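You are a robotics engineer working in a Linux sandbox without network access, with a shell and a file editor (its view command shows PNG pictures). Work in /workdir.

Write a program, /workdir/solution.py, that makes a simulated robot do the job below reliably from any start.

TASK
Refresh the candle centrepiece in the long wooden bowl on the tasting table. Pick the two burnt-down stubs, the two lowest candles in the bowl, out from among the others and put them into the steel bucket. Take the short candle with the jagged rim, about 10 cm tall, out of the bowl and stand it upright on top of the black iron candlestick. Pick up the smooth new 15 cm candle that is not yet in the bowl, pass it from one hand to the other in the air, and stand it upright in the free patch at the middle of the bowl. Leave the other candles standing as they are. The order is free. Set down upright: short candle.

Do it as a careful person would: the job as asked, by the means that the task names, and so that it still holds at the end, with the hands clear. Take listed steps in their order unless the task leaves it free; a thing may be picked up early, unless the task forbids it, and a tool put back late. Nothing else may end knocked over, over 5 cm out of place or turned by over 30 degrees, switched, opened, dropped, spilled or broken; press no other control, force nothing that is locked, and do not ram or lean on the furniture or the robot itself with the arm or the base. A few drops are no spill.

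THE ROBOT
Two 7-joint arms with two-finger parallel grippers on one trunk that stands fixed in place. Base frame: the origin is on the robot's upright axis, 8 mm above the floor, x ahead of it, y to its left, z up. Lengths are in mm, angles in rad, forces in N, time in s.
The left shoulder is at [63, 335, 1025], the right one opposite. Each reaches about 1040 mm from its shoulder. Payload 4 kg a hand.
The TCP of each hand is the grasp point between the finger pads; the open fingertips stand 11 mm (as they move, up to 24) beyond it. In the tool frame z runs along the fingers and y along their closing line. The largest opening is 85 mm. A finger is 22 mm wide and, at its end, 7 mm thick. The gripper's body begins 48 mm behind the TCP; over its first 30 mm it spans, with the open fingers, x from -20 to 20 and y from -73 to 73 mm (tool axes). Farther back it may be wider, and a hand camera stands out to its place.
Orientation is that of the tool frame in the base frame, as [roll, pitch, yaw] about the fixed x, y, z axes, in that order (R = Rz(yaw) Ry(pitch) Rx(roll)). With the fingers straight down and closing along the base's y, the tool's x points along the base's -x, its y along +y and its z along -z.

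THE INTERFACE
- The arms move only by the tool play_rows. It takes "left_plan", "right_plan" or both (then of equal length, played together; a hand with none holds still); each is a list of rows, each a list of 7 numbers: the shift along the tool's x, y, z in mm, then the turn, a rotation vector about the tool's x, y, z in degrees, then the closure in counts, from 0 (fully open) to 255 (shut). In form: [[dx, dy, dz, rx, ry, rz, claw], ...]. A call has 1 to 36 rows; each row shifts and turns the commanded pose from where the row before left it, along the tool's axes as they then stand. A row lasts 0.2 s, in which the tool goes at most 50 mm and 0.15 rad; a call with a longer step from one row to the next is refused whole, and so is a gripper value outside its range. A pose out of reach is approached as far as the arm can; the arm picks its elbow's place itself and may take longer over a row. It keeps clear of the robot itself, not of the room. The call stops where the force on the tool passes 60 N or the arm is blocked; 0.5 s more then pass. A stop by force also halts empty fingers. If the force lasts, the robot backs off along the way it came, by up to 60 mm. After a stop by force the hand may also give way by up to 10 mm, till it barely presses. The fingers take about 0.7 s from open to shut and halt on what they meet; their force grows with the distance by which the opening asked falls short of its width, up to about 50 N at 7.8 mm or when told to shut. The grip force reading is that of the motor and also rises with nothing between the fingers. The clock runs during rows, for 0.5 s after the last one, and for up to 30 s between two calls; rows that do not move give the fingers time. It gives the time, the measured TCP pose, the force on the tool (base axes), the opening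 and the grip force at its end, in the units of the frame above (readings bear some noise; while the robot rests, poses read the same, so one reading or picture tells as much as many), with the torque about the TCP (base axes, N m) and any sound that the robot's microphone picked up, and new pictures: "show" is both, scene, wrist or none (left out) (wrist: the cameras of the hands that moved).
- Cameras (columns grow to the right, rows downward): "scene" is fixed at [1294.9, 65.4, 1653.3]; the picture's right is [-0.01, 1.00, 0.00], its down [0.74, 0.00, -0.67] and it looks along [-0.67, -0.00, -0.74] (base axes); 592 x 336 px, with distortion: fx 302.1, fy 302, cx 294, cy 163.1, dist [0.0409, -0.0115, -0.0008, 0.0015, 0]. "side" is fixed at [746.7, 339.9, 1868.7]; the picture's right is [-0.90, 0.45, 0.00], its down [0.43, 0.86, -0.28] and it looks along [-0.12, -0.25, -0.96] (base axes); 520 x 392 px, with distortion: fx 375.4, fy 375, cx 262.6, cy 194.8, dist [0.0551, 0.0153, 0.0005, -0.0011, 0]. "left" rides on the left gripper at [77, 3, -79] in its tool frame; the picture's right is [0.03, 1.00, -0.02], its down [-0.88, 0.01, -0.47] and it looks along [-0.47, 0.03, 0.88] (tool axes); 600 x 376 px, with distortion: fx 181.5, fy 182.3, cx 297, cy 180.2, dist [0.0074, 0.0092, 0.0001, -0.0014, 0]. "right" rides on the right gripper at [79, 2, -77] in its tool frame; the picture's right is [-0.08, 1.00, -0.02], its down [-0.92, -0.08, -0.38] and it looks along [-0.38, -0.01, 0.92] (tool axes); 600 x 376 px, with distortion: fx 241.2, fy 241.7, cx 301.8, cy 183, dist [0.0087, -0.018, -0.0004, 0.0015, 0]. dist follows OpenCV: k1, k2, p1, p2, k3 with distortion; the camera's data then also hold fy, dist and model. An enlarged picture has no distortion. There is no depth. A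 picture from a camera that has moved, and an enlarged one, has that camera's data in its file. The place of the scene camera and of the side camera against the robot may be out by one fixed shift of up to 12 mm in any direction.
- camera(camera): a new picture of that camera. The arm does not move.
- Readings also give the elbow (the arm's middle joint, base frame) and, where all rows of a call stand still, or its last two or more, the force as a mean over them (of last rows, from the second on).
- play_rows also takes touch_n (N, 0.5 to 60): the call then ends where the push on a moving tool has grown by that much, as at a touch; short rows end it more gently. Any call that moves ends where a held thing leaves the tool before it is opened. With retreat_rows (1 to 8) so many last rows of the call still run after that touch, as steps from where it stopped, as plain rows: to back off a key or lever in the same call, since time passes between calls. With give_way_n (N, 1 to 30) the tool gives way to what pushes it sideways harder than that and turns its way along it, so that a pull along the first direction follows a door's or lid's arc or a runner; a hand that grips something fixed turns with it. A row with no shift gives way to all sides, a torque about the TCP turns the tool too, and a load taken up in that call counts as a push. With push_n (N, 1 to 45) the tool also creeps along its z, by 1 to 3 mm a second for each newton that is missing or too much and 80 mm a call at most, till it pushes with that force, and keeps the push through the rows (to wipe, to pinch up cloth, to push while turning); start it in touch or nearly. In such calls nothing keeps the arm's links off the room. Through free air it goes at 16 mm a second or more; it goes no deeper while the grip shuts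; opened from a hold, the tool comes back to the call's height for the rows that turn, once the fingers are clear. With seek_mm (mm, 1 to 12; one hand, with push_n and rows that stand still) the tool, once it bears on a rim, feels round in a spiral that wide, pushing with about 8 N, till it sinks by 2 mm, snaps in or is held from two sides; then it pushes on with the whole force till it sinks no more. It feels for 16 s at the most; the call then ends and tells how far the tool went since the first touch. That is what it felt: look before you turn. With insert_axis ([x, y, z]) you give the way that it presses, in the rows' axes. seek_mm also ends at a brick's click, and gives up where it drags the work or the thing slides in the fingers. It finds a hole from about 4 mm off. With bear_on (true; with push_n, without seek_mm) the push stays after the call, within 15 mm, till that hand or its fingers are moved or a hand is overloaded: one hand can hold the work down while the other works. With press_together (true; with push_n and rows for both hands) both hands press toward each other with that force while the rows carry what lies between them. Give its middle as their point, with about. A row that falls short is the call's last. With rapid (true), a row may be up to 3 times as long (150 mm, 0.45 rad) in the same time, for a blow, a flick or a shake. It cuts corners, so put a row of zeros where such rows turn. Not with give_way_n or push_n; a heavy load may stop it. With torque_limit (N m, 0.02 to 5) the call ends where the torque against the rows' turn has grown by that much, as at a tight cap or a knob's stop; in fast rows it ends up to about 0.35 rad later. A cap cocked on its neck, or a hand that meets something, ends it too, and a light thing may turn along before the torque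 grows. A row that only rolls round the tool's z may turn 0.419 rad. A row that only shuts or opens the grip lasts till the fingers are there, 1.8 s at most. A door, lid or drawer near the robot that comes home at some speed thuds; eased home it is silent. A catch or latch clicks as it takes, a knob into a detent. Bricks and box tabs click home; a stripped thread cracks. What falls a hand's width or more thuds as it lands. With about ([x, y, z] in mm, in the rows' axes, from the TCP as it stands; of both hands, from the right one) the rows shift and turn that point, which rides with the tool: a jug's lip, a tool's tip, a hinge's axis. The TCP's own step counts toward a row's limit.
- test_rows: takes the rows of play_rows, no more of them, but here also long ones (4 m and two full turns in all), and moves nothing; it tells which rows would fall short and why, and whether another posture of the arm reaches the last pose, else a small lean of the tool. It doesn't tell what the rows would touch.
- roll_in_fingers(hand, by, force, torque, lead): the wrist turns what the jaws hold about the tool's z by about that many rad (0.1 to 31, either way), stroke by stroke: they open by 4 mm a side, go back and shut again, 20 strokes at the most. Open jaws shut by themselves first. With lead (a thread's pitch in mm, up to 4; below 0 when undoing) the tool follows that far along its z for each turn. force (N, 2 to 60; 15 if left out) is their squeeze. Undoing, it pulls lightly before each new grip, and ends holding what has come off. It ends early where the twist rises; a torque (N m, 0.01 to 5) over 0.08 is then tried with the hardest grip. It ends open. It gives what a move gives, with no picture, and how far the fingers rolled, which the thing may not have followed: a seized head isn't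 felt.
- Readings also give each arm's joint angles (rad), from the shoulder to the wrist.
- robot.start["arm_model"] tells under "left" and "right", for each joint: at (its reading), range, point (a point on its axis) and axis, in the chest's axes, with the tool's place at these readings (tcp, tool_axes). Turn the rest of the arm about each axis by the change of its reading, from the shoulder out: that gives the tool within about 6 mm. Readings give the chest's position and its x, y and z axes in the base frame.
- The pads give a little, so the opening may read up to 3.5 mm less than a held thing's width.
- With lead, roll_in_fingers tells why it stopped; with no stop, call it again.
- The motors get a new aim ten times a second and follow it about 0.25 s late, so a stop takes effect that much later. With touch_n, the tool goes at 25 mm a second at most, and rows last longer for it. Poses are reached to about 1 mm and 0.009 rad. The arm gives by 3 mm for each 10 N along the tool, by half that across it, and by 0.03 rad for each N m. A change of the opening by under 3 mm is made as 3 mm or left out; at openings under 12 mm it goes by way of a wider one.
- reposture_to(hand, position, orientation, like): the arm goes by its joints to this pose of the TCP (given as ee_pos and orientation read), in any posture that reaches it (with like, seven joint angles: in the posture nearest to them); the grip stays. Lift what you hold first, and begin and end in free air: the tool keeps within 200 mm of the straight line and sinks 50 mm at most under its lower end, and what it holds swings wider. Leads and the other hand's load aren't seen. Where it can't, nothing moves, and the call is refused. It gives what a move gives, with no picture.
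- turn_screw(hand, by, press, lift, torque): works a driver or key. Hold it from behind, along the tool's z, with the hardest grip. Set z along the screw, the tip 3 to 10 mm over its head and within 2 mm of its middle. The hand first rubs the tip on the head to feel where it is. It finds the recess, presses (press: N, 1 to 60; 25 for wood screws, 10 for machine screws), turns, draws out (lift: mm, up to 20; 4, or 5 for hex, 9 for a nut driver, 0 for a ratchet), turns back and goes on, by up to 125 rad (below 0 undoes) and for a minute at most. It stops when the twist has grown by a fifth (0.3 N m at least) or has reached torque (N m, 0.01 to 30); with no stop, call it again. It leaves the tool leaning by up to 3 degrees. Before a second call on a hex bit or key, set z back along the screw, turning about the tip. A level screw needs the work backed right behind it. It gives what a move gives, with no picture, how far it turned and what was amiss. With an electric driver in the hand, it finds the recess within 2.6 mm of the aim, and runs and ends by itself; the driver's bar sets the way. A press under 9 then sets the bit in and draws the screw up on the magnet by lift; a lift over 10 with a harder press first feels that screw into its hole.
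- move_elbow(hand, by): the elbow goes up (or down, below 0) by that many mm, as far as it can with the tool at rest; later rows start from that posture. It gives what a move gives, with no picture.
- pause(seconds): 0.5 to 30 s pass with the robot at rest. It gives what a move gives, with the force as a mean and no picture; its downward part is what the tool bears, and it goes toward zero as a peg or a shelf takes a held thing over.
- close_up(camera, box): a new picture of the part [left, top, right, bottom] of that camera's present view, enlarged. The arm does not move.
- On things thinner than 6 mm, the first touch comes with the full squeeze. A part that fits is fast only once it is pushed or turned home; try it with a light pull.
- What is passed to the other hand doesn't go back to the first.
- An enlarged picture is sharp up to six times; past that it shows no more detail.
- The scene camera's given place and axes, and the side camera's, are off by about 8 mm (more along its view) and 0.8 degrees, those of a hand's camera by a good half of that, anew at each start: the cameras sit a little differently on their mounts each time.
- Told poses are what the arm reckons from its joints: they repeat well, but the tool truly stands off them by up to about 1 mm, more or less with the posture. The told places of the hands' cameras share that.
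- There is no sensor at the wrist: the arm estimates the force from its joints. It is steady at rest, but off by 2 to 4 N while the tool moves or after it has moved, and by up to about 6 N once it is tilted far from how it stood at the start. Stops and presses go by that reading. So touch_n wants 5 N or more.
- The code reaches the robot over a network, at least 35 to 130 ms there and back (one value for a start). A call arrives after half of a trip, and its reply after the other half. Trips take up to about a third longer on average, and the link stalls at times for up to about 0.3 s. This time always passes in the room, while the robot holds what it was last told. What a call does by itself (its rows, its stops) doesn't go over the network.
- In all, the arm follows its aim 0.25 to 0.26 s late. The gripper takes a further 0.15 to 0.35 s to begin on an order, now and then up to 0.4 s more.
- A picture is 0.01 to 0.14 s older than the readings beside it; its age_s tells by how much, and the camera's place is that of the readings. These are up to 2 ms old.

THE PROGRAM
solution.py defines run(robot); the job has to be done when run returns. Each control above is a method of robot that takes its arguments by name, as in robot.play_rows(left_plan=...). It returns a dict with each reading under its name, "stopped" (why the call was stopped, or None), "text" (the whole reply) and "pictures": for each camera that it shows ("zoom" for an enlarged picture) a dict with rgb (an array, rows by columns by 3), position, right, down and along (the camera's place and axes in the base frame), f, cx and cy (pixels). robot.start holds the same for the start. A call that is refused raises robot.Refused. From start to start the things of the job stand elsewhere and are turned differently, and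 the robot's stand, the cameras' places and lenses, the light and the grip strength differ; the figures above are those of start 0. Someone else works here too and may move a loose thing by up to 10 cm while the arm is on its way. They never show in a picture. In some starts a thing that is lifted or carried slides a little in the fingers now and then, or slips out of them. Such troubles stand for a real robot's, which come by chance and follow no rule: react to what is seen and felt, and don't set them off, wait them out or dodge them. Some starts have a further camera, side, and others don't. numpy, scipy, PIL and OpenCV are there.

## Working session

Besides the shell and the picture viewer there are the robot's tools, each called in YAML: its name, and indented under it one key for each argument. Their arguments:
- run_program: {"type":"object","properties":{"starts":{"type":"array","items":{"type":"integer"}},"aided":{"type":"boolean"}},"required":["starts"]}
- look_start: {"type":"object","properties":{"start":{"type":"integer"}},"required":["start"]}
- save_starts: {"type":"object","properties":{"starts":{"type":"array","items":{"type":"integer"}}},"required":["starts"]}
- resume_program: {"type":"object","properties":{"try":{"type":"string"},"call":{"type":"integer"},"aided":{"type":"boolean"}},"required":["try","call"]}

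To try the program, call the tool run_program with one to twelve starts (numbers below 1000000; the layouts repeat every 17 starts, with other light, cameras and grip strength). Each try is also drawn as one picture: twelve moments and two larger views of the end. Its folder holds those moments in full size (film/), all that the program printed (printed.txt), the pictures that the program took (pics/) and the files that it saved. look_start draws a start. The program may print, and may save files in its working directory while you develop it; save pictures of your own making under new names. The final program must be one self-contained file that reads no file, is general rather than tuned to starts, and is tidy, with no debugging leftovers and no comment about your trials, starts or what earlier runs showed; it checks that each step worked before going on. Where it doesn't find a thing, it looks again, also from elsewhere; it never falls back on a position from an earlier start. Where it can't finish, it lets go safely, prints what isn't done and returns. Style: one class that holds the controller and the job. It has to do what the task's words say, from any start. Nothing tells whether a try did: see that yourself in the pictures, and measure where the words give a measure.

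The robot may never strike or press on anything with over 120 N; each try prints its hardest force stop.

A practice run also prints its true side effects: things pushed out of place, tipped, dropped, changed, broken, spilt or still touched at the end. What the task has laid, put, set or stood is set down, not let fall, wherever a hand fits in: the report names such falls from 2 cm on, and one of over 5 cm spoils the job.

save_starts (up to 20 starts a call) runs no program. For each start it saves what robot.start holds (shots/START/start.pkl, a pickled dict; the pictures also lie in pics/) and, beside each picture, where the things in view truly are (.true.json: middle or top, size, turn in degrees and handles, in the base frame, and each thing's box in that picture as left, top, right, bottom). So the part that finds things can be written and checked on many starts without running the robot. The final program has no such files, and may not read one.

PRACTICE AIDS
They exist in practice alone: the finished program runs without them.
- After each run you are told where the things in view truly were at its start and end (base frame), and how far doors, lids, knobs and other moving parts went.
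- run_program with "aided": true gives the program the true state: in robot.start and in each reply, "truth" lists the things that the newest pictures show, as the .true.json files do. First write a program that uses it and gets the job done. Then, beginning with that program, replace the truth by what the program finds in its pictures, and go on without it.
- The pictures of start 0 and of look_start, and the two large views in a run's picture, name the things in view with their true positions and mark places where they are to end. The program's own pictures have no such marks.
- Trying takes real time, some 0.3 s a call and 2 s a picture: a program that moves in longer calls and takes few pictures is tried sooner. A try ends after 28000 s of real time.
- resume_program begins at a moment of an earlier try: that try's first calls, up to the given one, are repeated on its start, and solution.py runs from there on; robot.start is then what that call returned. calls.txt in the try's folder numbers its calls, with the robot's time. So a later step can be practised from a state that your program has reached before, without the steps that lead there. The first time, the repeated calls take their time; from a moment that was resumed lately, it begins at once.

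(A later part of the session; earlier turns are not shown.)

```bash
cd /workdir && cat src/a_head.py src/e_job.py src/f_end.py
```

```text
"""Refresh the candle centrepiece on the tasting table.

Lengths are in mm and in the base frame. Tool angles are in degrees: yaw is where the fingers
point seen from above, pitch is how far they point below the level.
"""
import contextlib
import itertools

import cv2
import numpy as np
from scipy import ndimage, optimize, signal
from scipy.spatial.transform import Rotation

HANDS = ("left", "right")
SIDE = {"left": 1.0, "right": -1.0}
OTHER = {"left": "right", "right": "left"}
UP = np.array([0.0, 0.0, 1.0])

WIDE = 85.0                    # largest opening of the fingers
NARROW = 28.0                  # opening with which they go over a stub's rim
PINCH = 10.0                   # opening that holds the rim and can't squeeze it out
STRETCH = 10.0                 # the arm stays this far short of being straight
ARM_MASSES = (1.98, 2.0, 1.04)  # kg, the arm's weight shared out to elbow, wrist and TCP
SHOULDER_MOMENT = 3580.0       # kg mm that the shoulder holds up
WAX_MASS = 0.0052              # kg for each mm of a heavy candle's height
KNUCKLE_DEPTH = 28.0           # the TCP goes this deep into the bucket: the knuckles would jam below
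FAINT, CLEAR = 0.02, 0.36      # clearness of a spot that may be a wick, and of one that is

# Rough sizes: height, radius, and how far the mark (wick, rim or plate) lies below the top.
SIZES = {"bucket": (152, 79, 0), "candlestick": (203, 45, 0), "new candle": (150, 37, 5),
         "stub": (56, 38, 15), "jagged candle": (104, 39, 34), "tall candle": (170, 50, 10)}
# Places to look from, measured from the thing that is looked for.
VIEWPOINTS = ((-150, 130), (-150, -110), (-50, 170), (-240, 20), (-50, -150), (-60, 20), (-230, 190), (-230, -170))
ATTEMPTS = 6                   # approaches to a thing within one try of a step
RETRIES = 4                    # tries of a step within one round
STUB_ROOM = (9, 6, 3)          # for each round, the room for the hand below which a stub is first slid clear


def aim(yaw, pitch, roll=0.0):
    """Tool axes with the hand camera on top, then rolled about the fingers."""
    a, b = np.radians([yaw, pitch])
    z = np.array([np.cos(b) * np.cos(a), np.cos(b) * np.sin(a), -np.sin(b)])
    x = np.array([np.sin(b) * np.cos(a), np.sin(b) * np.sin(a), np.cos(b)])
    y = np.array([np.sin(a), -np.cos(a), 0.0])
    c, s = np.cos(np.radians(roll)), np.sin(np.radians(roll))
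    return np.column_stack([c * x + s * y, c * y - s * x, z])


def at(xy, z):
    return np.array([xy[0], xy[1], z], float)


def norm(v):
    return np.linalg.norm(v, axis=-1)


def capped(v, length):
    return v * length / max(norm(v), length)


def turn_between(a, b):
    """Rotation vector, in the axes a, that turns them into the axes b."""
    return Rotation.from_matrix(a.T @ b).as_rotvec()


def make_thing(name, mark, foot):
    """An upright cylinder that stands at the height foot and has its mark at that point."""
    _, radius, sunk = SIZES[name]
    return {"name": name, "xy": mark[:2], "radius": radius, "foot": foot, "top": mark[2] + sunk, "mark": mark[2]}


def mark_of(thing):
    return at(thing["xy"], thing["mark"])


def stand_at(thing, foot):
    lift = foot[2] - thing["foot"]
    thing.update(xy=foot[:2], foot=foot[2], top=thing["top"] + lift, mark=thing["mark"] + lift)


def hand_spheres(opening):
    """The gripper, its camera and the wrist as spheres (x, y, z, radius) in the tool frame."""
    half, shut = opening / 2, 1 - opening / WIDE
    out = 13 * np.sin(shut * np.pi / 2)
    front, rear = np.array([half + 25, out - 47]), np.array([62 - 6 * shut ** 2, 24 * shut - 95])
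    finger = [(7, half + 3.5, out + z, 4) for z in (7, -3)]
    finger += [(5, half + 6.5, out + z, 6) for z in (-10, -22, -34)]
    finger += [(7, *(front + k * (rear - front)), 7) for k in np.linspace(0, 1, 5)]
    finger += [(8, 18, -62, 12), (4, 24, -88, 20)]
    parts = [(sx * x, sy * y, z, r) for x, y, z, r in finger for sx in (-1, 1) for sy in (-1, 1)]
    parts += [(0, 0, z, 39) for z in np.linspace(-120, -310, 9)]
    parts += [(82, 0, -102, 23), (-41, 0, -102, 17), (-41, 0, -120, 17)]
    parts += [(58, y, -158, 21) for y in (-28, 0, 28)]
    return np.array(parts, float)

    # ---- planning ----

    def stand_off(self, p, axes):
        """Where the hand waits and looks before it goes in to p."""
        return p - 72 * axes[..., 2] + 12 * UP

    def bucket_axes(self, hand):
        """The steepest tool axes with which this hand gets over the bucket, and their pitch."""
        bucket = self.bucket
        for pitch in (89, 85, 80, 75, 70, 65, 60):
            axes = aim(self.bearing(hand, bucket["xy"]), pitch)
            if self.slack(hand, at(bucket["xy"], bucket["top"] + 85), axes) >= 0:
                return axes, pitch
        return None, 0

    def hold_of(self, thing):
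        """How a candle is taken: the height on its axis, how far that lies beyond the TCP, the
        pitches allowed and the best one, and for each hand that may do it, a handicap."""
        if thing is self.new and self.passed:
            return (thing["top"] + thing["foot"]) / 2, 3, (16,), 16, {self.taker: 0}
        if thing is self.new:
            return thing["top"] - 24, 4, range(18, 51, 4), 46, {OTHER[self.taker]: 0}
        if thing is self.jagged:
            seat = at(self.stick["xy"], self.stick["top"] + 90)
            hands = {h: 0 for h in HANDS if self.slack(h, seat, aim(self.bearing(h, seat), 27)) > 0}
            return thing["foot"] + 60, 6, (18, 21, 24, 27), 24, hands
        steepest = {hand: self.bucket_axes(hand)[1] for hand in HANDS}
        hands = {hand: 0.6 * (89 - pitch) for hand, pitch in steepest.items() if pitch}
        return thing["top"] - 20, 7, range(26, 67, 4), 58, hands

    def plan_grasp(self, thing, xy=None, yaw_step=4):
        """A roomy grasp that can be lifted straight up, of a candle where it stands or might stand."""
        xy = thing["xy"] if xy is None else xy
        height, lead, pitches, best_pitch, hands = self.hold_of(thing)
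        best = {"score": -np.inf, "room": -np.inf}
        for hand, handicap in hands.items():
            ahead = self.bearing(hand, xy)
            angles = np.array(list(itertools.product(range(-40, 41, yaw_step), pitches)))
            axes = np.array([aim(ahead + yaw, pitch) for yaw, pitch in angles])
            p = at(xy, height) - lead * axes[..., 2]
            ok = self.slack(hand, p + 30 * UP, axes) >= 0
            ok &= self.slack(hand, p, axes) >= 0
            if not ok.any():
                continue
            angles, axes, p = angles[ok], axes[ok], p[ok]
            wait = self.stand_off(p, axes)
            way = (p, (p + wait) / 2, wait, self.drawn_in(hand, p + 100 * UP, axes))
            room = np.min([self.clearance(hand, q, axes, WIDE, thing) for q in way], axis=0)
            high = p * [1, 1, 0] + self.cruise(hand) * UP
            slant = norm(self.drawn_in(hand, high, axes) - high)
            score = (np.minimum(room, 16) + 0.25 * np.minimum(room, 40) - handicap - 0.12 * slant
                     - 0.08 * np.abs(angles[:, 0]) - 0.12 * np.abs(angles[:, 1] - best_pitch))
            for failed in thing.get("failed_yaws", []):
                score -= 5 * (np.abs(ahead + angles[:, 0] - failed) < 12)
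            k = np.argmax(score)
            if score[k] > best["score"]:
                best = {"score": score[k], "room": room[k], "hand": hand, "p": p[k], "axes": axes[k],
                        "yaw": ahead + angles[k, 0], "pitch": angles[k, 1], "lead": lead}
        return best

    def plan_slide(self, stub):
        """A place on the sand, in free line from the stub, where the open hand fits round it."""
        best, best_score = None, -np.inf
        others = [thing for thing in self.things if thing is not stub]
        for way, angle in itertools.product((45, 75, 105), np.radians(np.arange(80, 281, 12))):
            xy = stub["xy"] + way * np.array([np.cos(angle), np.sin(angle)])
            line = np.linspace(stub["xy"], xy, 8)[2:]
            gap = min(norm(line - other["xy"]).min() - other["radius"] for other in others) - stub["radius"]
            if gap > 8 and self.off_sand(xy) < -stub["radius"] - 28:
                score = self.plan_grasp(stub, xy, yaw_step=10)["score"] + 0.2 * min(gap, 25) - 0.02 * way
                if score > best_score:
                    best, best_score = xy, score
        if best is None:
            raise RuntimeError(f"there is no free place to slide the {stub['name']} to")
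        return best

    def plan_pinch(self, stub, goal):
        """A hold on the stub's rim, with the upper finger in its hollow, to draw it to the goal by.
        The offset is the TCP's from the middle of the stub's top."""
        best = {"score": -np.inf, "room": -np.inf}
        for hand in HANDS:
            ahead = self.bearing(hand, stub["xy"])
            angles = np.array(list(itertools.product(range(-39, 40, 3), range(24, 61, 3), (-35, -20, 20, 35))))
            axes = np.array([aim(ahead + yaw, pitch, roll) for yaw, pitch, roll in angles])
            outward = np.sign(angles[:, 2:]) * axes[..., 1] * [1, 1, 0]
            offset = (stub["radius"] - 7) * outward / norm(outward)[:, None] - 22 * UP - axes @ [-11, 0, 22]
            ok = self.slack(hand, at(stub["xy"], stub["top"]) + offset, axes) >= 0
            if not ok.any():
                continue
            angles, axes, offset = angles[ok], axes[ok], offset[ok]
            way = [(at(xy, stub["top"]) + offset, NARROW) for xy in np.linspace(stub["xy"], goal, 4)]
            way.append((self.stand_off(way[0][0] + 38 * UP, axes), WIDE))
            room = np.min([self.clearance(hand, p, axes, opening, stub) for p, opening in way], axis=0)
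            firm = (angles[:, 1] >= 39) & (np.abs(angles[:, 2]) <= 20)
            score = np.minimum(room, 12) + 2 * np.minimum(room, 4) + np.abs(angles) @ [-0.04, 0.3, -0.15] + 2 * firm
            k = np.argmax(score)
            if score[k] > best["score"]:
                best = {"score": score[k], "room": room[k], "hand": hand, "axes": axes[k], "offset": offset[k],
                        "firm": firm[k]}
        if best["room"] < 0:
            raise RuntimeError("no hand gets at the stub")
        return best

    def free_patch(self):
        """The point of the bowl's middle part that is farthest from the candles."""
        bowl = self.bowl
        line = bowl["xy"] + np.arange(-130, 131, 2)[:, None] * bowl["axes"][:, 1] - 10 * bowl["axes"][:, 0]
        gaps = [norm(line - thing["xy"]) - thing["radius"] for thing in self.things if thing is not self.new]
        return at(line[np.argmax(np.min(gaps, axis=0))], bowl["sand"])

    def free_spot(self, hand):
        """The place, on the table's strip before the bowl or in the bowl, where the hand has most
        room to leave its candle."""
        load, along = self.held[hand], self.bowl["axes"][:, 1]
        candle = load["thing"]
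        in_bowl = self.free_patch() if candle is self.new else at(candle["xy"], candle["foot"])
        spots = np.array([in_bowl] + [at(self.stick["xy"] + way * along, self.table) for way in range(-600, 601, 20)])
        axes = np.array([aim(self.bearing(hand, spot), load["pitch"]) for spot in spots])
        p = spots + load["hang"] * UP
        room = np.minimum(self.clearance(hand, p, axes, WIDE, candle), 30 + self.slack(hand, p, axes))
        return spots[np.argmax(np.minimum(room, 30) - 0.02 * np.abs(p[:, 1] - self.shoulder[hand][1]))]

    # ---- taking and setting down ----

    def close_in(self, hand, thing, p, axes):
        """Go to the stand-off of p and look at the thing. Gives p corrected by what is seen, or
        None if the thing or a low candle beside it is no longer where the move was planned for."""
        expected, wait = thing["xy"], self.stand_off(p, axes)
        self.park(OTHER[hand])
        self.travel(hand, wait, axes)
        if self.shifted(hand, thing):
            return None
        if self.move(hand, wait, axes, step=5, touch=12) and norm(self.pose(hand)[0] - wait) > 10:
            return None
        if any(self.shifted(hand, other) for other in self.neighbours(thing) if other["mark"] < wait[2]):
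            return None
        if self.sight(hand, thing) and norm(thing["xy"] - expected) < 10:
            return p + at(thing["xy"] - expected, 0)
        return None

    def slide_clear(self, stub):
        """Draw a hemmed-in stub away from the tall candles: with a flat or slanting hold, by too
        short a way to tip it over."""
        goal = self.plan_slide(stub)
        pinch = self.plan_pinch(stub, goal)
        hand, axes, offset = pinch["hand"], pinch["axes"], pinch["offset"]
        if not pinch["firm"]:
            goal = stub["xy"] + capped(goal - stub["xy"], 35)
        over = self.close_in(hand, stub, at(stub["xy"], stub["top"] + 38) + offset, axes)
        if over is not None:
            self.fingers(hand, NARROW)
            self.move(hand, over, axes, step=12)
            self.move(hand, over - 38 * UP, axes, step=2.5, touch=9)
            self.fingers(hand, PINCH)
            self.move(hand, at(goal + offset[:2], self.pose(hand)[0][2] + 3), axes, step=5, touch=25)
            stub["xy"] = self.pose(hand)[0][:2] - offset[:2]
            self.fingers(hand, NARROW)
            self.move(hand, self.pose(hand)[0] + 45 * UP, axes, step=10)
        self.rise(hand)
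        self.fingers(hand, WIDE)

    def pick(self, thing):
        """Take a standing candle and lift it. Gives the hand that holds it."""
        for hand, load in self.held.items():
            if load and load["thing"] is thing:
                return hand
        for _ in range(ATTEMPTS):
            self.seek_with_neighbours(thing)
            grasp = self.plan_grasp(thing)
            if thing["name"] == "stub" and grasp["room"] < self.stub_room:
                self.slide_clear(thing)
                continue
            if grasp["room"] < 2:
                raise RuntimeError(f"no hand gets at the {thing['name']}")
            hand, axes = grasp["hand"], grasp["axes"]
            p = self.close_in(hand, thing, grasp["p"], axes)
            if p is None:
                continue
            wait, expected = self.stand_off(p, axes), thing["xy"]
            self.move(hand, wait + 0.15 * (p - wait), axes, step=6)
            if self.move(hand, p, axes, step=5, touch=7) and norm(self.pose(hand)[0] - p) > 5:
                thing.setdefault("failed_yaws", []).append(grasp["yaw"])
            elif self.sight(hand, thing) and norm(thing["xy"] - expected) < 8:
                self.grip(hand, thing, at(thing["xy"], thing["foot"]))
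                self.move(hand, self.drawn_in(hand, p + 6 * UP, axes), axes, step=6)
                self.move(hand, self.drawn_in(hand, self.pose(hand)[0] + 65 * UP, axes), axes, step=14)
                return hand
            self.move(hand, wait, axes, step=12)
        raise RuntimeError(f"the {thing['name']} could not be taken")

    def carry(self, hand, foot):
        """Bring the held candle upright over the point foot."""
        axes = aim(self.bearing(hand, foot), self.held[hand]["pitch"])
        self.travel(hand, foot - self.carried(hand, axes), axes)

    def lower(self, hand, foot):
        """Lower the held candle onto the point foot, till it is felt to stand."""
        axes = aim(self.bearing(hand, foot), self.held[hand]["pitch"])
        p = foot - self.carried(hand, axes)
        self.move(hand, self.drawn_in(hand, p + 40 * UP, axes), axes, step=20)
        self.move(hand, p + 25 * UP, axes, step=5, touch=9)
        if not self.move(hand, p - 20 * UP, axes, step=2.5, touch=7):
            raise RuntimeError(f"the {self.held[hand]['thing']['name']} met nothing to stand on")

    def let_go(self, hand, foot):
        """Leave the held candle standing on the point foot."""
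        stand_at(self.held[hand]["thing"], foot)
        self.ceiling = max(thing["top"] for thing in self.things)
        self.release(hand)
        p, axes = self.pose(hand)
        self.move(hand, p - 70 * axes[:, 2] + 25 * UP, step=12)
        self.rise(hand)

    # ---- the job ----

    def enter_bucket(self, hand):
        """Bring the held stub as deep into the bucket as the hand fits."""
        bucket = self.bucket
        for _ in range(ATTEMPTS):
            axes, _ = self.bucket_axes(hand)
            if axes is None:
                raise RuntimeError(f"the bucket is out of the {hand} hand's reach")
            self.travel(hand, mark_of(bucket), axes)
            self.move(hand, mark_of(bucket) - 85 * axes[:, 2], axes, step=24)
            if self.sight(hand, bucket):
                self.move(hand, mark_of(bucket) - 75 * axes[:, 2], axes, step=12)
                self.move(hand, mark_of(bucket) + KNUCKLE_DEPTH * axes[:, 2], axes, step=5, touch=6)
                if self.pose(hand)[0][2] < bucket["top"] - 5:
                    return
            self.seek(bucket, hand)
        raise RuntimeError("the stub does not go into the bucket")

    def discard(self, stub):
        """Put a stub into the bucket, and check that wax shows in it and that it still stands."""
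        hand = None
        if not stub.get("placed"):
            hand = self.pick(stub)
            self.enter_bucket(hand)
            mouth, (_, axes) = mark_of(self.bucket), self.pose(hand)
            stand_at(stub, at(mouth, self.table))
            stub["placed"] = True
            self.release(hand)
            self.move(hand, mouth + 10 * axes[:, 2], axes, step=6)
            self.fingers(hand, WIDE)
            self.move(hand, mouth - 85 * axes[:, 2], axes, step=15)
            if not shows_wax(self.look(hand, mouth - 60 * UP, 110), mouth - 60 * UP, 40):
                stub["placed"] = False
                raise RuntimeError("the stub is not to be seen in the bucket")
        self.things = [thing for thing in self.things if thing is not stub]
        self.seek(self.bucket, hand)

    def hand_over(self, giver, taker):
        """Pass the new candle, upright, from one hand to the other above the table."""
        candle, load = self.new, self.held[giver]
        offered, taking = aim(-60 * SIDE[giver], load["pitch"]), aim(60 * SIDE[giver], 16)
        waist = (candle["top"] - candle["foot"]) / 2 * UP - 3 * taking[:, 2]
        self.park(taker)
        self.travel(giver, np.array([620, np.clip(candle["xy"][1], -120, 120), self.cruise(giver)]), offered)
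        p, _ = self.pose(giver)
        self.swing(taker, p + self.carried(giver, offered) + waist - 150 * taking[:, 2] + 30 * UP, taking)
        self.locate_load(giver)
        foot = p + self.carried(giver, offered)
        self.move(taker, foot + waist - 72 * taking[:, 2], taking, step=20)
        self.move(taker, foot + waist, taking, step=5, touch=7)
        if norm(self.pose(taker)[0] - foot - waist) > 6:
            self.move(taker, foot + waist - 120 * taking[:, 2], taking, step=15)
            raise RuntimeError("the taking hand did not get round the candle")
        self.grip(taker, candle, foot)
        self.release(giver)
        self.passed = True
        self.move(giver, self.drawn_in(giver, p - 100 * offered[:, 2], offered), offered, step=15)
        self.locate_load(taker)

    def confirm(self, candle, foot, tolerance):
        """Check that the candle stands upright on the point foot."""
        self.seek(candle)
        if norm(candle["xy"] - foot[:2]) > tolerance:
            candle["placed"] = False
            raise RuntimeError(f"the {candle['name']} stands off its place")

    def renew(self):
        """Stand the new candle in the bowl's middle, by way of the other hand."""
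        candle, taker = self.new, self.taker
        if not self.passed:
            self.hand_over(self.pick(candle), taker)
        if not candle.get("placed"):
            self.pick(candle)
            self.park(OTHER[taker])
            foot = self.free_patch()
            axes = aim(self.bearing(taker, foot), self.held[taker]["pitch"])
            p = foot - self.carried(taker, axes)
            foot += capped(self.drawn_in(taker, p, axes) - p, 36)
            self.carry(taker, foot)
            self.lower(taker, foot)
            candle["placed"] = True
            self.let_go(taker, foot)
        self.confirm(candle, self.free_patch(), 50)

    def seat_jagged(self, hand):
        """Lower the jagged candle onto the candlestick. It hides the plate, so the other hand watches."""
        stick, watcher = self.stick, OTHER[hand]
        for attempt in range(ATTEMPTS):
            plate = mark_of(stick)
            self.carry(hand, plate)
            self.gaze(watcher, plate, (-60 - 25 * attempt, 290 * SIDE[watcher]))
            if self.sight(watcher, stick, 120) and norm(mark_of(stick) - plate) < 30:
                self.lower(hand, mark_of(stick))
                if self.unmoved(watcher, stick):
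                    return
            self.rise(hand)
            self.park(watcher)
        raise RuntimeError("the candlestick is not to be seen")

    def mount_jagged(self):
        """Stand the jagged candle on the candlestick."""
        candle = self.jagged
        if not candle.get("placed"):
            hand = self.pick(candle)
            self.seat_jagged(hand)
            candle["placed"] = True
            self.let_go(hand, mark_of(self.stick))
        self.confirm(candle, mark_of(self.stick), 15)

    def recover(self):
        """Free both hands from whatever they are close to, an empty one first, and unwind the arms."""
        for hand in sorted(set(HANDS) - self.parked, key=lambda hand: bool(self.held[hand])):
            if self.asked[hand] > 0:
                with contextlib.suppress(RuntimeError):
                    self.move(hand, self.stand_off(*self.pose(hand)), step=12)
            self.rise(hand)
            if self.held[hand]:
                with contextlib.suppress(self.robot.Refused):
                    self.swing(hand, *self.pose(hand))
            else:
                self.fingers(hand, WIDE)
                self.park(hand)

    def put_aside(self):
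        """Stand whatever is still held on a free spot."""
        self.recover()
        for hand in HANDS:
            if self.held[hand]:
                foot = self.free_spot(hand)
                self.carry(hand, foot)
                self.lower(hand, foot)
                self.let_go(hand, foot)

    def persist(self, purpose, step, *arguments):
        """Try a step several times. Tells whether it worked."""
        for attempt in range(RETRIES):
            try:
                if attempt:
                    self.recover()
                step(*arguments)
                return True
            except (RuntimeError, LookupError, self.robot.Refused) as error:
                print(f"Trouble while trying to {purpose}: {error}.")
        return False

    def work(self):
        """Go through the steps. One that fails comes up again after the others, which may have
        cleared its way. Gives those that remain undone."""
        stubs = sorted(self.stubs, key=lambda stub: -self.plan_grasp(stub)["score"])
        steps = {"put the first stub into the bucket": (self.discard, stubs[0]),
                 "put the second stub into the bucket": (self.discard, stubs[1]),
                 "stand the new candle in the bowl's middle": (self.renew,),
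                 "stand the jagged candle on the candlestick": (self.mount_jagged,)}
        for room in STUB_ROOM:
            self.stub_room = room
            for purpose, step in list(steps.items()):
                if self.persist(purpose, *step):
                    print(f"Done: {purpose}.")
                    del steps[purpose]
                elif not self.persist("free the hands", self.put_aside):
                    return list(steps)
        return list(steps)

    def run(self):
        found = self.persist("find the candles, the bucket and the candlestick", self.survey)
        undone = self.work() if found else ["the whole job"]
        if not self.persist("take the hands clear", self.recover):
            undone.append("take the hands clear")
        for purpose in undone:
            print(f"NOT DONE: {purpose}.")


def run(robot):
    Centrepiece(robot).run()
```

```bash
cd /workdir && cat src/d_seeing.py
```

```text
    # ---- seeing ----

    def look(self, hand, centre=None, reach=None):
        """A view of the hand's camera: the whole picture, or an enlarged one about a point."""
        camera, (p, axes) = self.cameras[hand], self.pose(hand)
        if centre is None:
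            picture = self.call("camera", camera=hand)["pictures"][hand]
        else:
            local, size = (centre - p) @ axes, np.array(camera["rgb"].shape[1::-1])
            half = np.clip(reach * pixels_per_mm(camera, local), 20, size / 2)
            middle = np.clip(project(camera, local), half, size - half)
            box = [int(edge) for edge in np.r_[middle - half, middle + half]]
            picture = self.call("close_up", camera=hand, box=box)["pictures"]["zoom"]
        view = {**view_of(picture), "hand": hand, "pose": (p, axes)}
        view["origin"] = view["origin"] + axes @ camera["shift"]
        return turned_view(view, camera["turn"])

    def gaze(self, hand, target, offset):
        """Go to that offset from the target, high up, and face it so that it shows past the fingers."""
        p = at(target[:2] + offset, self.cruise(hand))
        ahead = self.bearing(hand, p)
        way = target - self.drawn_in(hand, p, aim(ahead, 55)) - aim(ahead, 55) @ self.cameras[hand]["origin"]
        yaw = ahead + np.clip(np.degrees(np.arctan2(way[1], way[0])) - ahead, -25, 25)
        pitch = np.degrees(np.arctan2(-way[2], way @ aim(yaw, 0)[:, 2])) - 12
        self.travel(hand, p, aim(yaw, np.clip(pitch, 35, 60)))

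    def wicks(self, hand, centre, reach):
        """Sightings of wicks about a point. A faint spot counts only if a closer picture shows it clearly."""
        spots = sorted(find_wicks(self.look(hand, centre, reach), centre), key=lambda spot: -spot[2])
        faint = [spot for spot in spots if spot[2] < CLEAR and reach > 60]
        for view, pixel, _ in faint[:3]:
            point = view["origin"] + ray(view, pixel) * norm(centre - view["origin"])
            closer = find_wicks(self.look(hand, point, 40), point)
            spots += [spot for spot in closer if norm(misses(rays_of([spot]), point))[0] < 4]
        return [spot for spot in spots if spot[2] >= CLEAR]

    def marks(self, hand, thing, reach):
        """Sightings of what may be the thing's mark, up to that far from where it should be."""
        mark, radius = mark_of(thing), thing["radius"]
        if thing["name"] in ("bucket", "candlestick"):
            view = self.look(hand, mark, reach + radius)
            radii = np.arange(0.92 * radius, 1.09 * radius, 1.0)
            circle = find_circle(view, mark, reach, radii, 1.25, rim=thing["name"] == "bucket")
            return [circle] if circle[2] > 0.36 else []
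        others = np.array([mark_of(other) for other in self.things if other is not thing])
        return [wick for wick in self.wicks(hand, mark, reach + 20) if norm(misses(rays_of([wick]), others)).min() > 8]

    def sight(self, hand, thing, reach=25):
        """Correct the thing's place by one picture. Tells whether it was seen."""
        for view, pixel, _ in sorted(self.marks(hand, thing, reach), key=lambda sighting: -sighting[2]):
            xy = on_level(view, ray(view, pixel), thing["mark"])[:2]
            if norm(xy - thing["xy"]) < reach:
                thing["xy"] = xy
                return True
        return False

    def unmoved(self, hand, thing):
        """Whether the thing is seen where it should be."""
        xy, seen = thing["xy"], self.sight(hand, thing, 12)
        thing["xy"] = xy
        return seen

    def shifted(self, hand, thing):
        """Whether the thing is seen to stand elsewhere than it did."""
        xy = thing["xy"]
        return self.sight(hand, thing, 110) and norm(thing["xy"] - xy) > 15

    def neighbours(self, thing):
        return [other for other in self.things if other is not thing and norm(other["xy"] - thing["xy"]) < 190]

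    def seek(self, thing, hand=None, viewpoints=VIEWPOINTS):
        """Find the thing, upright, near where it last was: look from several places till two agree."""
        hand, mark = hand or self.nearer_hand(thing["xy"]), mark_of(thing)
        self.park(OTHER[hand])
        sightings = []
        for offset in viewpoints:
            self.gaze(hand, mark, offset)
            sightings += self.marks(hand, thing, 120)
            found = triangulate(sightings, 4, lambda p: norm(p - mark) < 170 and abs(p[2] - mark[2]) < 14)
            if found:
                point = found[0][0]
                thing.update(xy=point[:2], mark=point[2], top=thing["top"] + point[2] - mark[2])
                return
        raise LookupError(f"the {thing['name']} is not to be seen standing")

    def seek_with_neighbours(self, thing):
        """Find the thing, and also any candle close to it that is no longer where it was."""
        hand = self.nearer_hand(thing["xy"])
        self.seek(thing, hand)
        for other in self.neighbours(thing):
            if not self.unmoved(hand, other):
                with contextlib.suppress(LookupError):
                    self.seek(other, hand, VIEWPOINTS[:3])

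    def locate_load(self, hand):
        """Measure, with the cameras of both hands, how the candle sits in the fingers."""
        load, (p, axes) = self.held[hand], self.pose(hand)
        wick = p + self.carried(hand, axes) + (load["thing"]["mark"] - load["thing"]["foot"]) * UP
        sightings = [sighting for eye in HANDS for sighting in self.wicks(eye, wick, 55)]
        for point, _ in triangulate(sightings, 4, lambda q: norm(q - wick) < 35)[:1]:
            load["hang"] += wick[2] - point[2]
            load["lead"] += (point - wick) @ np.cross(UP, axes[:, 1])

    def survey(self):
        """Find the table, the bowl and everything in and before it. Each attempt looks from other places."""
        views, attempt = [], self.surveys
        self.surveys += 1
        for hand in HANDS:
            lookout = self.shoulder[hand] + [420 - 30 * attempt, SIDE[hand] * (140 + 40 * attempt), 260]
            self.swing(hand, lookout, aim(0, 52))
            p, axes = self.pose(hand)
            self.cameras[hand]["shift"] += mount_error(self.look(hand, p - 8 * axes[:, 2], 55), p, axes)
            views.append(self.look(hand))
            for inward in (120, 300):
                self.move(hand, lookout - [0, SIDE[hand] * inward, 0])
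                views.append(self.look(hand))
        grid = level_grid(np.array([900.0, 0, 0]), (400, 1300), 5)
        greys = [np.log(view["rgb"].mean(axis=2) + 20) for view in views]
        self.table = best_level(views, greys, grid, np.arange(600.0, 950, 4))
        self.ceiling = self.table + 340
        self.bowl = outline_of_sand(views, grid + (self.table + 50) * UP)

        sightings, (across, along) = [], self.bowl["axes"].T
        stations = np.linspace(1, -1, 6) * (0.95 - 0.1 * attempt) * self.bowl["half"][1]
        for k, station in enumerate(stations):
            centre = self.bowl["xy"] + station * along + 30 * across
            hand = "left" if k < 2 or (k < 4 and centre[1] > 0) else "right"
            self.park(OTHER[hand])
            self.gaze(hand, at(centre, self.table + 160), (-240 if (k + attempt) % 2 else -140, 0))
            views.append(self.look(hand))
            for aside in (-190, 190):
                tile = at(centre + (np.clip(station + aside, stations[-1] + 140, stations[0] - 140) - station) * along,
                          self.table + 160)
                sightings += self.wicks(hand, tile, 125)

        def in_bowl(p):
            return self.off_sand(p) < 20 and 50 < p[2] - self.table < 340

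        turns = self.align_cameras([group for _, group in triangulate(sightings, 10, in_bowl)])
        views = [turned_view(view, turns[view["hand"]]) for view in views]
        sightings = [(turned_view(view, turns[view["hand"]]), *rest) for view, *rest in sightings]
        self.measure_bowl(views)
        self.name_candles([point for point, _ in triangulate(sightings, 4, in_bowl)])
        self.bucket = self.discover("bucket", views)
        self.stick = self.discover("candlestick", views)
        self.new = self.discover("new candle", views)
        self.ceiling = max(thing["top"] for thing in self.things)
        self.taker = self.nearer_hand(self.free_patch())

    def align_cameras(self, groups):
        """Turn each hand's camera so that the rays to every wick meet. Gives the turns."""
        def errors(turns):
            parts = [turns / 0.008]
            for group in groups:
                rays = rays_of([(turned_view(view, turns.reshape(2, 3)[HANDS.index(view["hand"])]), *rest)
                                for view, *rest in group])
                parts.append(misses(rays, meeting_point(rays)).ravel())
            return np.concatenate(parts)

        turns = dict(zip(HANDS, optimize.least_squares(errors, np.zeros(6), loss="soft_l1").x.reshape(2, 3)))
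        for hand in HANDS:
            self.cameras[hand]["turn"] += turns[hand]
        return turns

    def measure_bowl(self, views):
        grid = level_grid(at(self.bowl["xy"], 0), (400, 900), 4)
        greys = [np.log(view["rgb"].mean(axis=2) + 20) for view in views]
        self.table = best_level(views, greys, grid, self.table + np.arange(-14, 15, 2))
        grid = level_grid(at(self.bowl["xy"], 0), np.abs(self.bowl["axes"]) @ self.bowl["half"] + 30, 4)
        pale = [0.1 * pale_parts(view) for view in views]
        sand = best_level(views, pale, grid, self.table + np.arange(24, 67, 2))
        self.bowl = {**outline_of_sand(views, grid + sand * UP), "sand": sand}
        if not 2.5 < self.bowl["half"][1] / self.bowl["half"][0] < 6:
            raise RuntimeError("the long bowl is not to be seen")

    def name_candles(self, wicks):
        """The two lowest candles in the bowl are the stubs, and the next is the jagged one."""
        sand = self.bowl["sand"]
        wicks = sorted((wick for wick in wicks if wick[2] > sand + 18), key=lambda wick: wick[2])
        names = itertools.chain(["stub", "stub", "jagged candle"], itertools.repeat("tall candle"))
        self.things = [make_thing(name, wick, sand) for name, wick in zip(names, wicks)]
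        if len(wicks) < 5 or any(abs(low["top"] - sand - SIZES[low["name"]][0]) > 20 for low in self.things[:3]):
            raise RuntimeError("two stubs and a jagged candle are not to be seen in the bowl")
        self.stubs, self.jagged = self.things[:2], self.things[2]

    def discover(self, name, views):
        """Find a round thing on the table beside the bowl, and measure it from close by."""
        height, radius, sunk = SIZES[name]
        centre, places = np.array([750, 0, self.table + height]), []
        for view in views:
            def allow(grid, view=view):
                free = self.off_sand(grid) > 50 + radius
                for thing in self.things:
                    free &= norm(grid[..., :2] - thing["xy"]) > thing["radius"] + radius - 15
                pale = sample(view, pale_parts(view), grid)[0] > 0.5
                return free & pale if name == "new candle" else free

            radii = radius * np.linspace(0.92, 1.08, 5)
            _, pixel, share = find_circle(view, centre, (400, 950), radii, 3.5, name == "bucket", allow)
            if share > 0.45:
                places.append((on_level(view, ray(view, pixel), centre[2]), share))
        while places:
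            place = max(places, key=lambda a: sum(share ** 3 for b, share in places if norm(a[0] - b) < 30))[0]
            places = [other for other in places if norm(other[0] - place) > 30]
            thing = make_thing(name, place - sunk * UP, self.table)
            try:
                self.seek(thing, viewpoints=VIEWPOINTS[:4])
            except LookupError:
                continue
            self.things.append(thing)
            return thing
        raise RuntimeError(f"the {name} is not to be seen")
```

```bash
cd /workdir && cat src/b_vision.py src/dev.py
```

```text
def view_of(picture):
    """A picture without distortion, with its camera's origin and projection matrix."""
    rgb = picture["rgb"].astype(np.float32)
    lens = np.array([[picture["f"], 0, picture["cx"]], [0, picture.get("fy", picture["f"]), picture["cy"]], [0, 0, 1]])
    if "dist" in picture:
        maps = cv2.initUndistortRectifyMap(lens, np.array(picture["dist"]), None, lens, rgb.shape[1::-1], cv2.CV_32FC1)
        rgb = cv2.remap(rgb, *maps, cv2.INTER_LINEAR, borderMode=cv2.BORDER_REPLICATE)
    axes = np.array([picture["right"], picture["down"], picture["along"]])
    return {"rgb": rgb, "origin": np.array(picture["position"]), "matrix": lens @ axes, "f": picture["f"]}


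def turned_view(view, turn):
    """The view of a hand's camera, turned about the TCP by a rotation vector in the tool's axes."""
    p, axes = view["pose"]
    rotation = Rotation.from_rotvec(axes @ turn).as_matrix()
    return {**view, "origin": p + rotation @ (view["origin"] - p), "matrix": view["matrix"] @ rotation.T}


def pixels_per_mm(view, point):
    return view["f"] / max((point - view["origin"]) @ view["matrix"][2], 30.0)


def project(view, points):
    q = (points - view["origin"]) @ view["matrix"].T
    return q[..., :2] / np.maximum(q[..., 2:], 1.0)


def ray(view, pixel):
    direction = np.linalg.solve(view["matrix"], [*pixel, 1.0])
    return direction / norm(direction)


def on_level(view, direction, z):
    return view["origin"] + direction * (z - view["origin"][2]) / min(direction[2], -1e-3)


def sample(view, image, points):
    """The image's values at a grid of points in space, and which of these the picture holds."""
    uv = project(view, points).astype(np.float32)
    inside = np.all((uv > 0) & (uv < np.array(image.shape[1::-1]) - 1), axis=-1)
    return cv2.remap(image, uv, None, cv2.INTER_LINEAR, borderMode=cv2.BORDER_REPLICATE), inside


def level_grid(centre, reach, step):
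    """Points on the level of centre, indexed by x and y."""
    x, y = np.meshgrid(*(np.arange(-r, r + step / 2, step) for r in np.broadcast_to(reach, 2)), indexing="ij")
    return centre + np.stack([x, y, 0 * x], axis=-1)


def rays_of(sightings):
    """Origins and directions."""
    return np.array([[view["origin"], ray(view, pixel)] for view, pixel, _ in sightings]).reshape(-1, 2, 3)


def misses(rays, point):
    return np.cross(point - rays[:, 0], rays[:, 1])


def meeting_point(rays):
    across = np.eye(3) - rays[:, 1, :, None] * rays[:, 1, None, :]
    return np.linalg.lstsq(across.sum(axis=0), np.einsum("nij,nj->i", across, rays[:, 0]), rcond=None)[0]


def triangulate(sightings, tolerance, plausible):
    """The points on which sightings from different places agree, the best attested first, each
    with its sightings."""
    rays, clear = rays_of(sightings), np.array([sighting[2] for sighting in sightings])
    places = np.array([np.argmax(norm(rays[:, 0] - origin) < 20) for origin in rays[:, 0]])
    pairs = [list(pair) for pair in itertools.combinations(range(len(rays)), 2) if np.ptp(places[list(pair)])]
    points = [meeting_point(rays[pair]) for pair in pairs if np.dot(*rays[pair, 1]) < 0.98]
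    gaps = [norm(misses(rays, point)) for point in points if plausible(point)]
    votes = np.array([np.where(gap < tolerance, clear * (1 - 0.5 * gap / tolerance), 0) for gap in gaps])
    found = []
    while len(votes):
        by_place = np.stack([votes[:, places == place].max(axis=1) for place in set(places)], axis=1)
        score = by_place.sum(axis=1) - by_place.max(axis=1)
        if score.max() < 0.35:
            break
        members = np.flatnonzero(votes[score.argmax()])
        point = meeting_point(rays[members])
        votes[:, members] = 0
        if all(norm(point[:2] - other[:2]) > 60 for other, _ in found):
            found.append((point, [sightings[k] for k in members]))
    return found


def find_wicks(view, near):
    """Small dark spots with plain wax all round, at about the distance of the point near, as
    sightings: (view, pixel, clearness)."""
    scale = pixels_per_mm(view, near)
    rgb = cv2.GaussianBlur(view["rgb"], (0, 0), max(0.5, 0.3 * scale)) + 1
    grey = rgb.mean(axis=2)
    disc = cv2.getStructuringElement(cv2.MORPH_ELLIPSE, (2 * int(4 * scale + 1.5) + 1,) * 2)
    dark = 1 - grey / cv2.morphologyEx(grey, cv2.MORPH_CLOSE, disc)
    labels, _ = ndimage.label(dark > 0.18, np.ones((3, 3)))
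    turn = np.linspace(0, 2 * np.pi, 32, endpoint=False)
    rings = scale * np.array([8, 11, 14])[:, None, None] * np.stack([np.cos(turn), np.sin(turn)], axis=-1)
    bright, found = np.percentile(grey, 99), []
    for label, box in enumerate(ndimage.find_objects(labels), 1):
        spot = np.where(labels[box] == label, dark[box], 0)
        spot[spot < 0.6 * spot.max()] = 0
        length, area = np.ptp(np.argwhere(spot), axis=0).max() / scale, spot.sum() / scale ** 2
        if spot.max() > 0.24 and length < 25 and area > 0.5:
            centre = np.add(ndimage.center_of_mass(spot), [box[0].start, box[1].start])[::-1]
            around = cv2.remap(rgb, (centre + rings).astype(np.float32), None, cv2.INTER_LINEAR).reshape(-1, 3) + 1
            low, high = np.percentile(around.mean(axis=1), [6, 94])
            red, _, blue = np.median(around, axis=0)
            waxen = 0.28 < blue / red < 0.85 or (red > 245 and blue > 0.5 * red)  # a bright top may burn out
            clear = np.log(low / grey[box][spot > 0].min() * low / high)
            if clear > FAINT and low > 0.42 * bright and waxen:
                found.append((view, centre, clear))
    return found


def find_circle(view, centre, reach, radii, step, rim=False, allow=None):
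    """The best level circle about the point centre, as a sighting whose clearness is the share of
    it that shows: as an edge or, for a rim, as a bright line. allow tells where its middle may be."""
    grid = level_grid(centre, np.add(reach, max(radii) + 3 * step), step)
    rgb, inside = sample(view, np.log(cv2.GaussianBlur(view["rgb"], (0, 0), 0.8) + 20), grid)
    if rim:
        xx, xy, yy = (ndimage.gaussian_filter(rgb[..., 2], 1.2, order) for order in ((2, 0), (1, 1), (0, 2)))
        across = 12 * (yy - xx - 2j * xy)
    else:
        x, y = (ndimage.gaussian_filter(rgb, (1, 1, 0), order) for order in ((1, 0, 0), (0, 1, 0)))
        across = 64 * ((x + 1j * y) ** 2).sum(axis=2)
    across = across * inside / (np.abs(across) + 0.15)
    offsets = level_grid(np.zeros(3), step * np.ceil(max(radii) / step + 3), step) @ [1, 1j, 0]
    allowed = np.all(np.abs(grid - centre)[..., :2] <= reach, axis=-1) & (allow(grid) if allow else True)
    best = (view, np.zeros(2), 0.0)
    for radius in radii:
        ring = np.exp(-0.5 * ((np.abs(offsets) - radius) / (0.8 * step)) ** 2)
        share = signal.fftconvolve(across, ring * np.exp(-2j * np.angle(offsets)) / ring.sum(), "same").real * allowed
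        k = np.unravel_index(share.argmax(), share.shape)
        if share[k] > best[2]:
            best = (view, project(view, grid[k]), share[k])
    return best


def shows_wax(view, centre, reach):
    """Whether a good part of the level square about centre is much brighter than the picture."""
    red, _ = sample(view, view["rgb"][..., 0], level_grid(centre, reach, 2))
    return np.percentile(red, 80) > 1.4 * np.median(view["rgb"][..., 0])


def pale_parts(view):
    """1 where the picture shows wax or sand, 0 on wood, cloth and iron."""
    blue = cv2.medianBlur(view["rgb"][..., 2].astype(np.uint8), 5)
    return cv2.threshold(blue, 0, 1, cv2.THRESH_OTSU)[1].astype(np.float32)


def best_level(views, images, grid, levels):
    """The height of the level on which the details of images taken side by side fall together."""
    scores = []
    for z in levels:
        details = []
        for view, image in zip(views, images):
            flat, inside = sample(view, image, grid + z * UP)
            fine, coarse = (cv2.GaussianBlur(flat, (0, 0), sigmaX=blur, sigmaY=1.5) for blur in (1, 2.5))
            details.append(inside * np.tanh(40 * (fine - coarse)))
        scores.append((np.sum(details, axis=0) ** 2).sum() - np.square(details).sum())
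    return levels[np.argmax(scores)]


def outline_of_sand(views, grid):
    """Middle, axes (across and along) and half sizes of the largest area that is pale in the views."""
    samples = [sample(view, pale_parts(view), grid) for view in views]
    pale, seen = sum(value * inside for value, inside in samples), sum(inside for _, inside in samples)
    labels, _ = ndimage.label(ndimage.binary_closing(pale > 0.7 * seen + 0.1, iterations=4))
    points = grid[labels == 1 + np.bincount(labels.ravel(), minlength=2)[1:].argmax()][:, :2]
    if len(points) < 1000:
        raise RuntimeError("the bowl is not to be seen")
    ys = np.unique(points[:, 1])
    ys = ys[len(ys) // 6:len(ys) - len(ys) // 6]
    near_edge = np.array([(points[points[:, 1] == y, 0].min(), y) for y in ys])  # tall candles hide the far one
    dx, dy = np.median(near_edge[-(len(ys) // 2):] - near_edge[:len(ys) // 2], axis=0)
    axes = np.array([[dy, dx], [-dx, dy]]) / np.hypot(dx, dy)
    across, along = (points @ axes).T
    near = np.percentile(near_edge @ axes[:, 0], 30)
    far = np.percentile([across[points[:, 1] == y].max() for y in ys], 35)
    ends = np.percentile(along[across < (near + far) / 2], [0.2, 99.8])
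    low, high = np.array([near, ends[0]]), np.array([far, ends[1]])
    return {"xy": axes @ (low + high) / 2, "axes": axes, "half": (high - low) / 2}


def mount_error(view, p, axes):
    """The shift of a hand's camera, in the tool's axes, that puts the light edges of the open
    finger pads where its picture shows them."""
    grey = np.log(cv2.GaussianBlur(view["rgb"][..., 2], (0, 0), 1.0) + 10)
    inner, outer, rear = WIDE / 2 + 2, WIDE / 2 + 7, -26.0
    edges = [(inner, z, 1, 0) for z in np.linspace(rear + 1, 10, 14)]
    edges += [(outer, z, -1, 0) for z in np.linspace(rear + 1, 0, 8)]
    edges += [(y, rear, 0, 1.5) for y in np.linspace(inner + 1, outer - 1, 8)]
    spots = np.array([[(11, side * (y + k * dy), z + k * dz) for y, z, dy, dz in edges for side in (-1, 1)]
                      for k in (0.6, -0.6)])
    shift = np.zeros(3)
    for reach, count in ((18, 45), (1, 11)):
        shifts = shift + np.array(list(itertools.product(np.linspace(-reach, reach, count), repeat=3)))
        light, dark = (sample(view, grey, p + (side - shifts[:, None]).reshape(count ** 2, -1, 3) @ axes.T)[0]
                       for side in spots)
        shift = shifts[np.tanh(2 * (light - dark)).reshape(len(shifts), -1).mean(axis=1).argmax()]
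    return shift




import pickle, traceback
np.set_printoptions(precision=1, suppress=True, linewidth=200)
NAMES = {'stub': 'candle stub', 'jagged candle': 'short ragged candle', 'new candle': 'new pillar candle', 'bucket': 'steel spittoon', 'candlestick': 'iron candlestick'}
class Dev(Centrepiece):
    def say(s, *a):
        s.log.append(' '.join(str(x) for x in a))
    def call(s, control, **a):
        try: r = super().call(control, **a)
        except s.robot.Refused as x: s.say('PRINT REFUSED', control, a.get('hand'), np.array(a.get('position', [])), str(x)[:200]); raise
        if 'truth' in r: s.tr = r['truth']
        if control in ('play_rows', 'reposture_to'):
            h = a.get('hand') or ('left' if 'left_plan' in a else 'right')
            s.say(control[:4], h[0], r['t'], r[h+'_ee_pos'], 'o', r[h+'_opening'], 'F', r[h+'_contact_force'], 'q', np.round(r[h+'_joint angles'],1).tolist(), int(r[h+'_elbow'][2]), 'T' if 'touch_n' in a else '', ('STOP ' + r['stopped'][:150]) if r['stopped'] else '', [('SOUND', v) for k, v in r.items() if 'sound' in k or 'heard' in k] or '')
        if control == 'play_rows' and 'short' in r['text']: s.say('SHORT', [l for l in r['text'].splitlines() if 'short' in l])
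        return r
    def look(s, hand, centre=None, reach=None):
        v = super().look(hand, centre, reach)
        tag = '/'.join(f.name for f in traceback.extract_stack()[:-1] if hasattr(Centrepiece, f.name) and f.name != 'run')
        s.pics.append(dict(v, rgb=v['rgb'].round().astype(np.uint8), tag=tag, centre=centre, reach=reach, truth=s.tr, t=s.state['t']))
        return v
    def err(s, th):
        c = [t for t in s.tr if t['name'] == NAMES.get(th['name']) and 'centre' in t]
        if not c: return f"{mark_of(th)}"
        t = min(c, key=lambda t: norm(np.array(t['centre'][:2])-th['xy']))
        return f"{mark_of(th)} err {at(th['xy'], th['top'])-at(t['centre'], t.get('foot_top_z', [0, 0])[1])} tilt {t.get('tilt')}"
    def sight(s, hand, thing, reach=25):
        r = super().sight(hand, thing, reach); s.say('SIGHT', len(s.pics)-1, thing['name'], reach, s.err(thing) if r else 'NOT SEEN'); return r
    def seek(s, thing, *a, **k):
        n = len(s.pics)
        try: super().seek(thing, *a, **k); s.say('SEEK', n, len(s.pics)-n, thing['name'], s.err(thing))
        except (RuntimeError, LookupError) as e: s.say('SEEK', n, len(s.pics)-n, 'FAILED', e, mark_of(thing)); raise
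    def locate_load(s, hand):
        l = s.held[hand]; a = l['hang'], l['lead']; super().locate_load(hand); p, R = s.pose(hand)
        t = [at(t['centre'], t['foot_top_z'][0])-p-s.carried(hand, R) for t in s.tr if t['name'] == NAMES[l['thing']['name']] and 'foot_top_z' in t]
        s.say('LOAD', len(s.pics)-2, np.array(a), np.array([l['hang'], l['lead']]), 'err', t)
    def survey(s):
        try: super().survey()
        finally:
            s.tr = s.robot.start.get('truth', [])
            s.say('SURVEY table', s.table, s.bowl and {k: v for k, v in s.bowl.items() if k != 'axes'}, [(c['shift'], 1000*c['turn']) for c in s.cameras.values()])
            for t in s.tr:
                if 'middle' in t['name'] and s.bowl and 'sand' in s.bowl: s.say('SURVEY err', at(s.bowl['xy'], s.bowl['sand'])-t['top'], s.table+45-t['top'][2], round((np.degrees(np.arctan2(*s.bowl['axes'][::-1, 0]))-t['yaw']) % 360-180, 1), 'patch', s.things and s.free_patch()-t['top'])
            for th in s.things: s.say('THING', th['name'], round(th['top']-th['foot']), s.err(th))
        if SURVEY_ONLY: raise KeyboardInterrupt
    def plan_grasp(s, thing, xy=None, **k):
        g = super().plan_grasp(thing, xy, **k)
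        if xy is None: s.say('PLAN', thing['name'], *[f"{k} {v if k == 'hand' else round(float(v), 1)}" for k, v in g.items() if k not in ('p', 'axes')])
        return g
    def plan_pinch(s, stub, goal):
        g = super().plan_pinch(stub, goal); r = g['hand'], g['axes'], g['offset']; s.say('HOOK', r[0], capped(goal-stub['xy'], 200 if g['firm'] else 35), np.degrees([np.arctan2(r[1][1, 2], r[1][0, 2]), np.arcsin(-r[1][2, 2]), np.arcsin(r[1][2, 1])]), r[2], round(g['room'])); return g
def run(robot):
    global print
    j = Dev(robot); j.pics = []; j.log = []; j.tr = robot.start.get('truth', []); say = print
    print = lambda *a: (j.say('PRINT', *a), say(*a))
    try: j.run(); j.say('END')
    except KeyboardInterrupt: pass
    except Exception as e: j.say('FAIL', traceback.format_exc()); say('FAIL', e); j.look('left'); j.look('right')
    pickle.dump(j.pics, open('pics.pkl', 'wb')); pickle.dump(robot.start, open('start.pkl', 'wb')); open('log.txt', 'w').write('\n'.join(j.log)+'\n')
```

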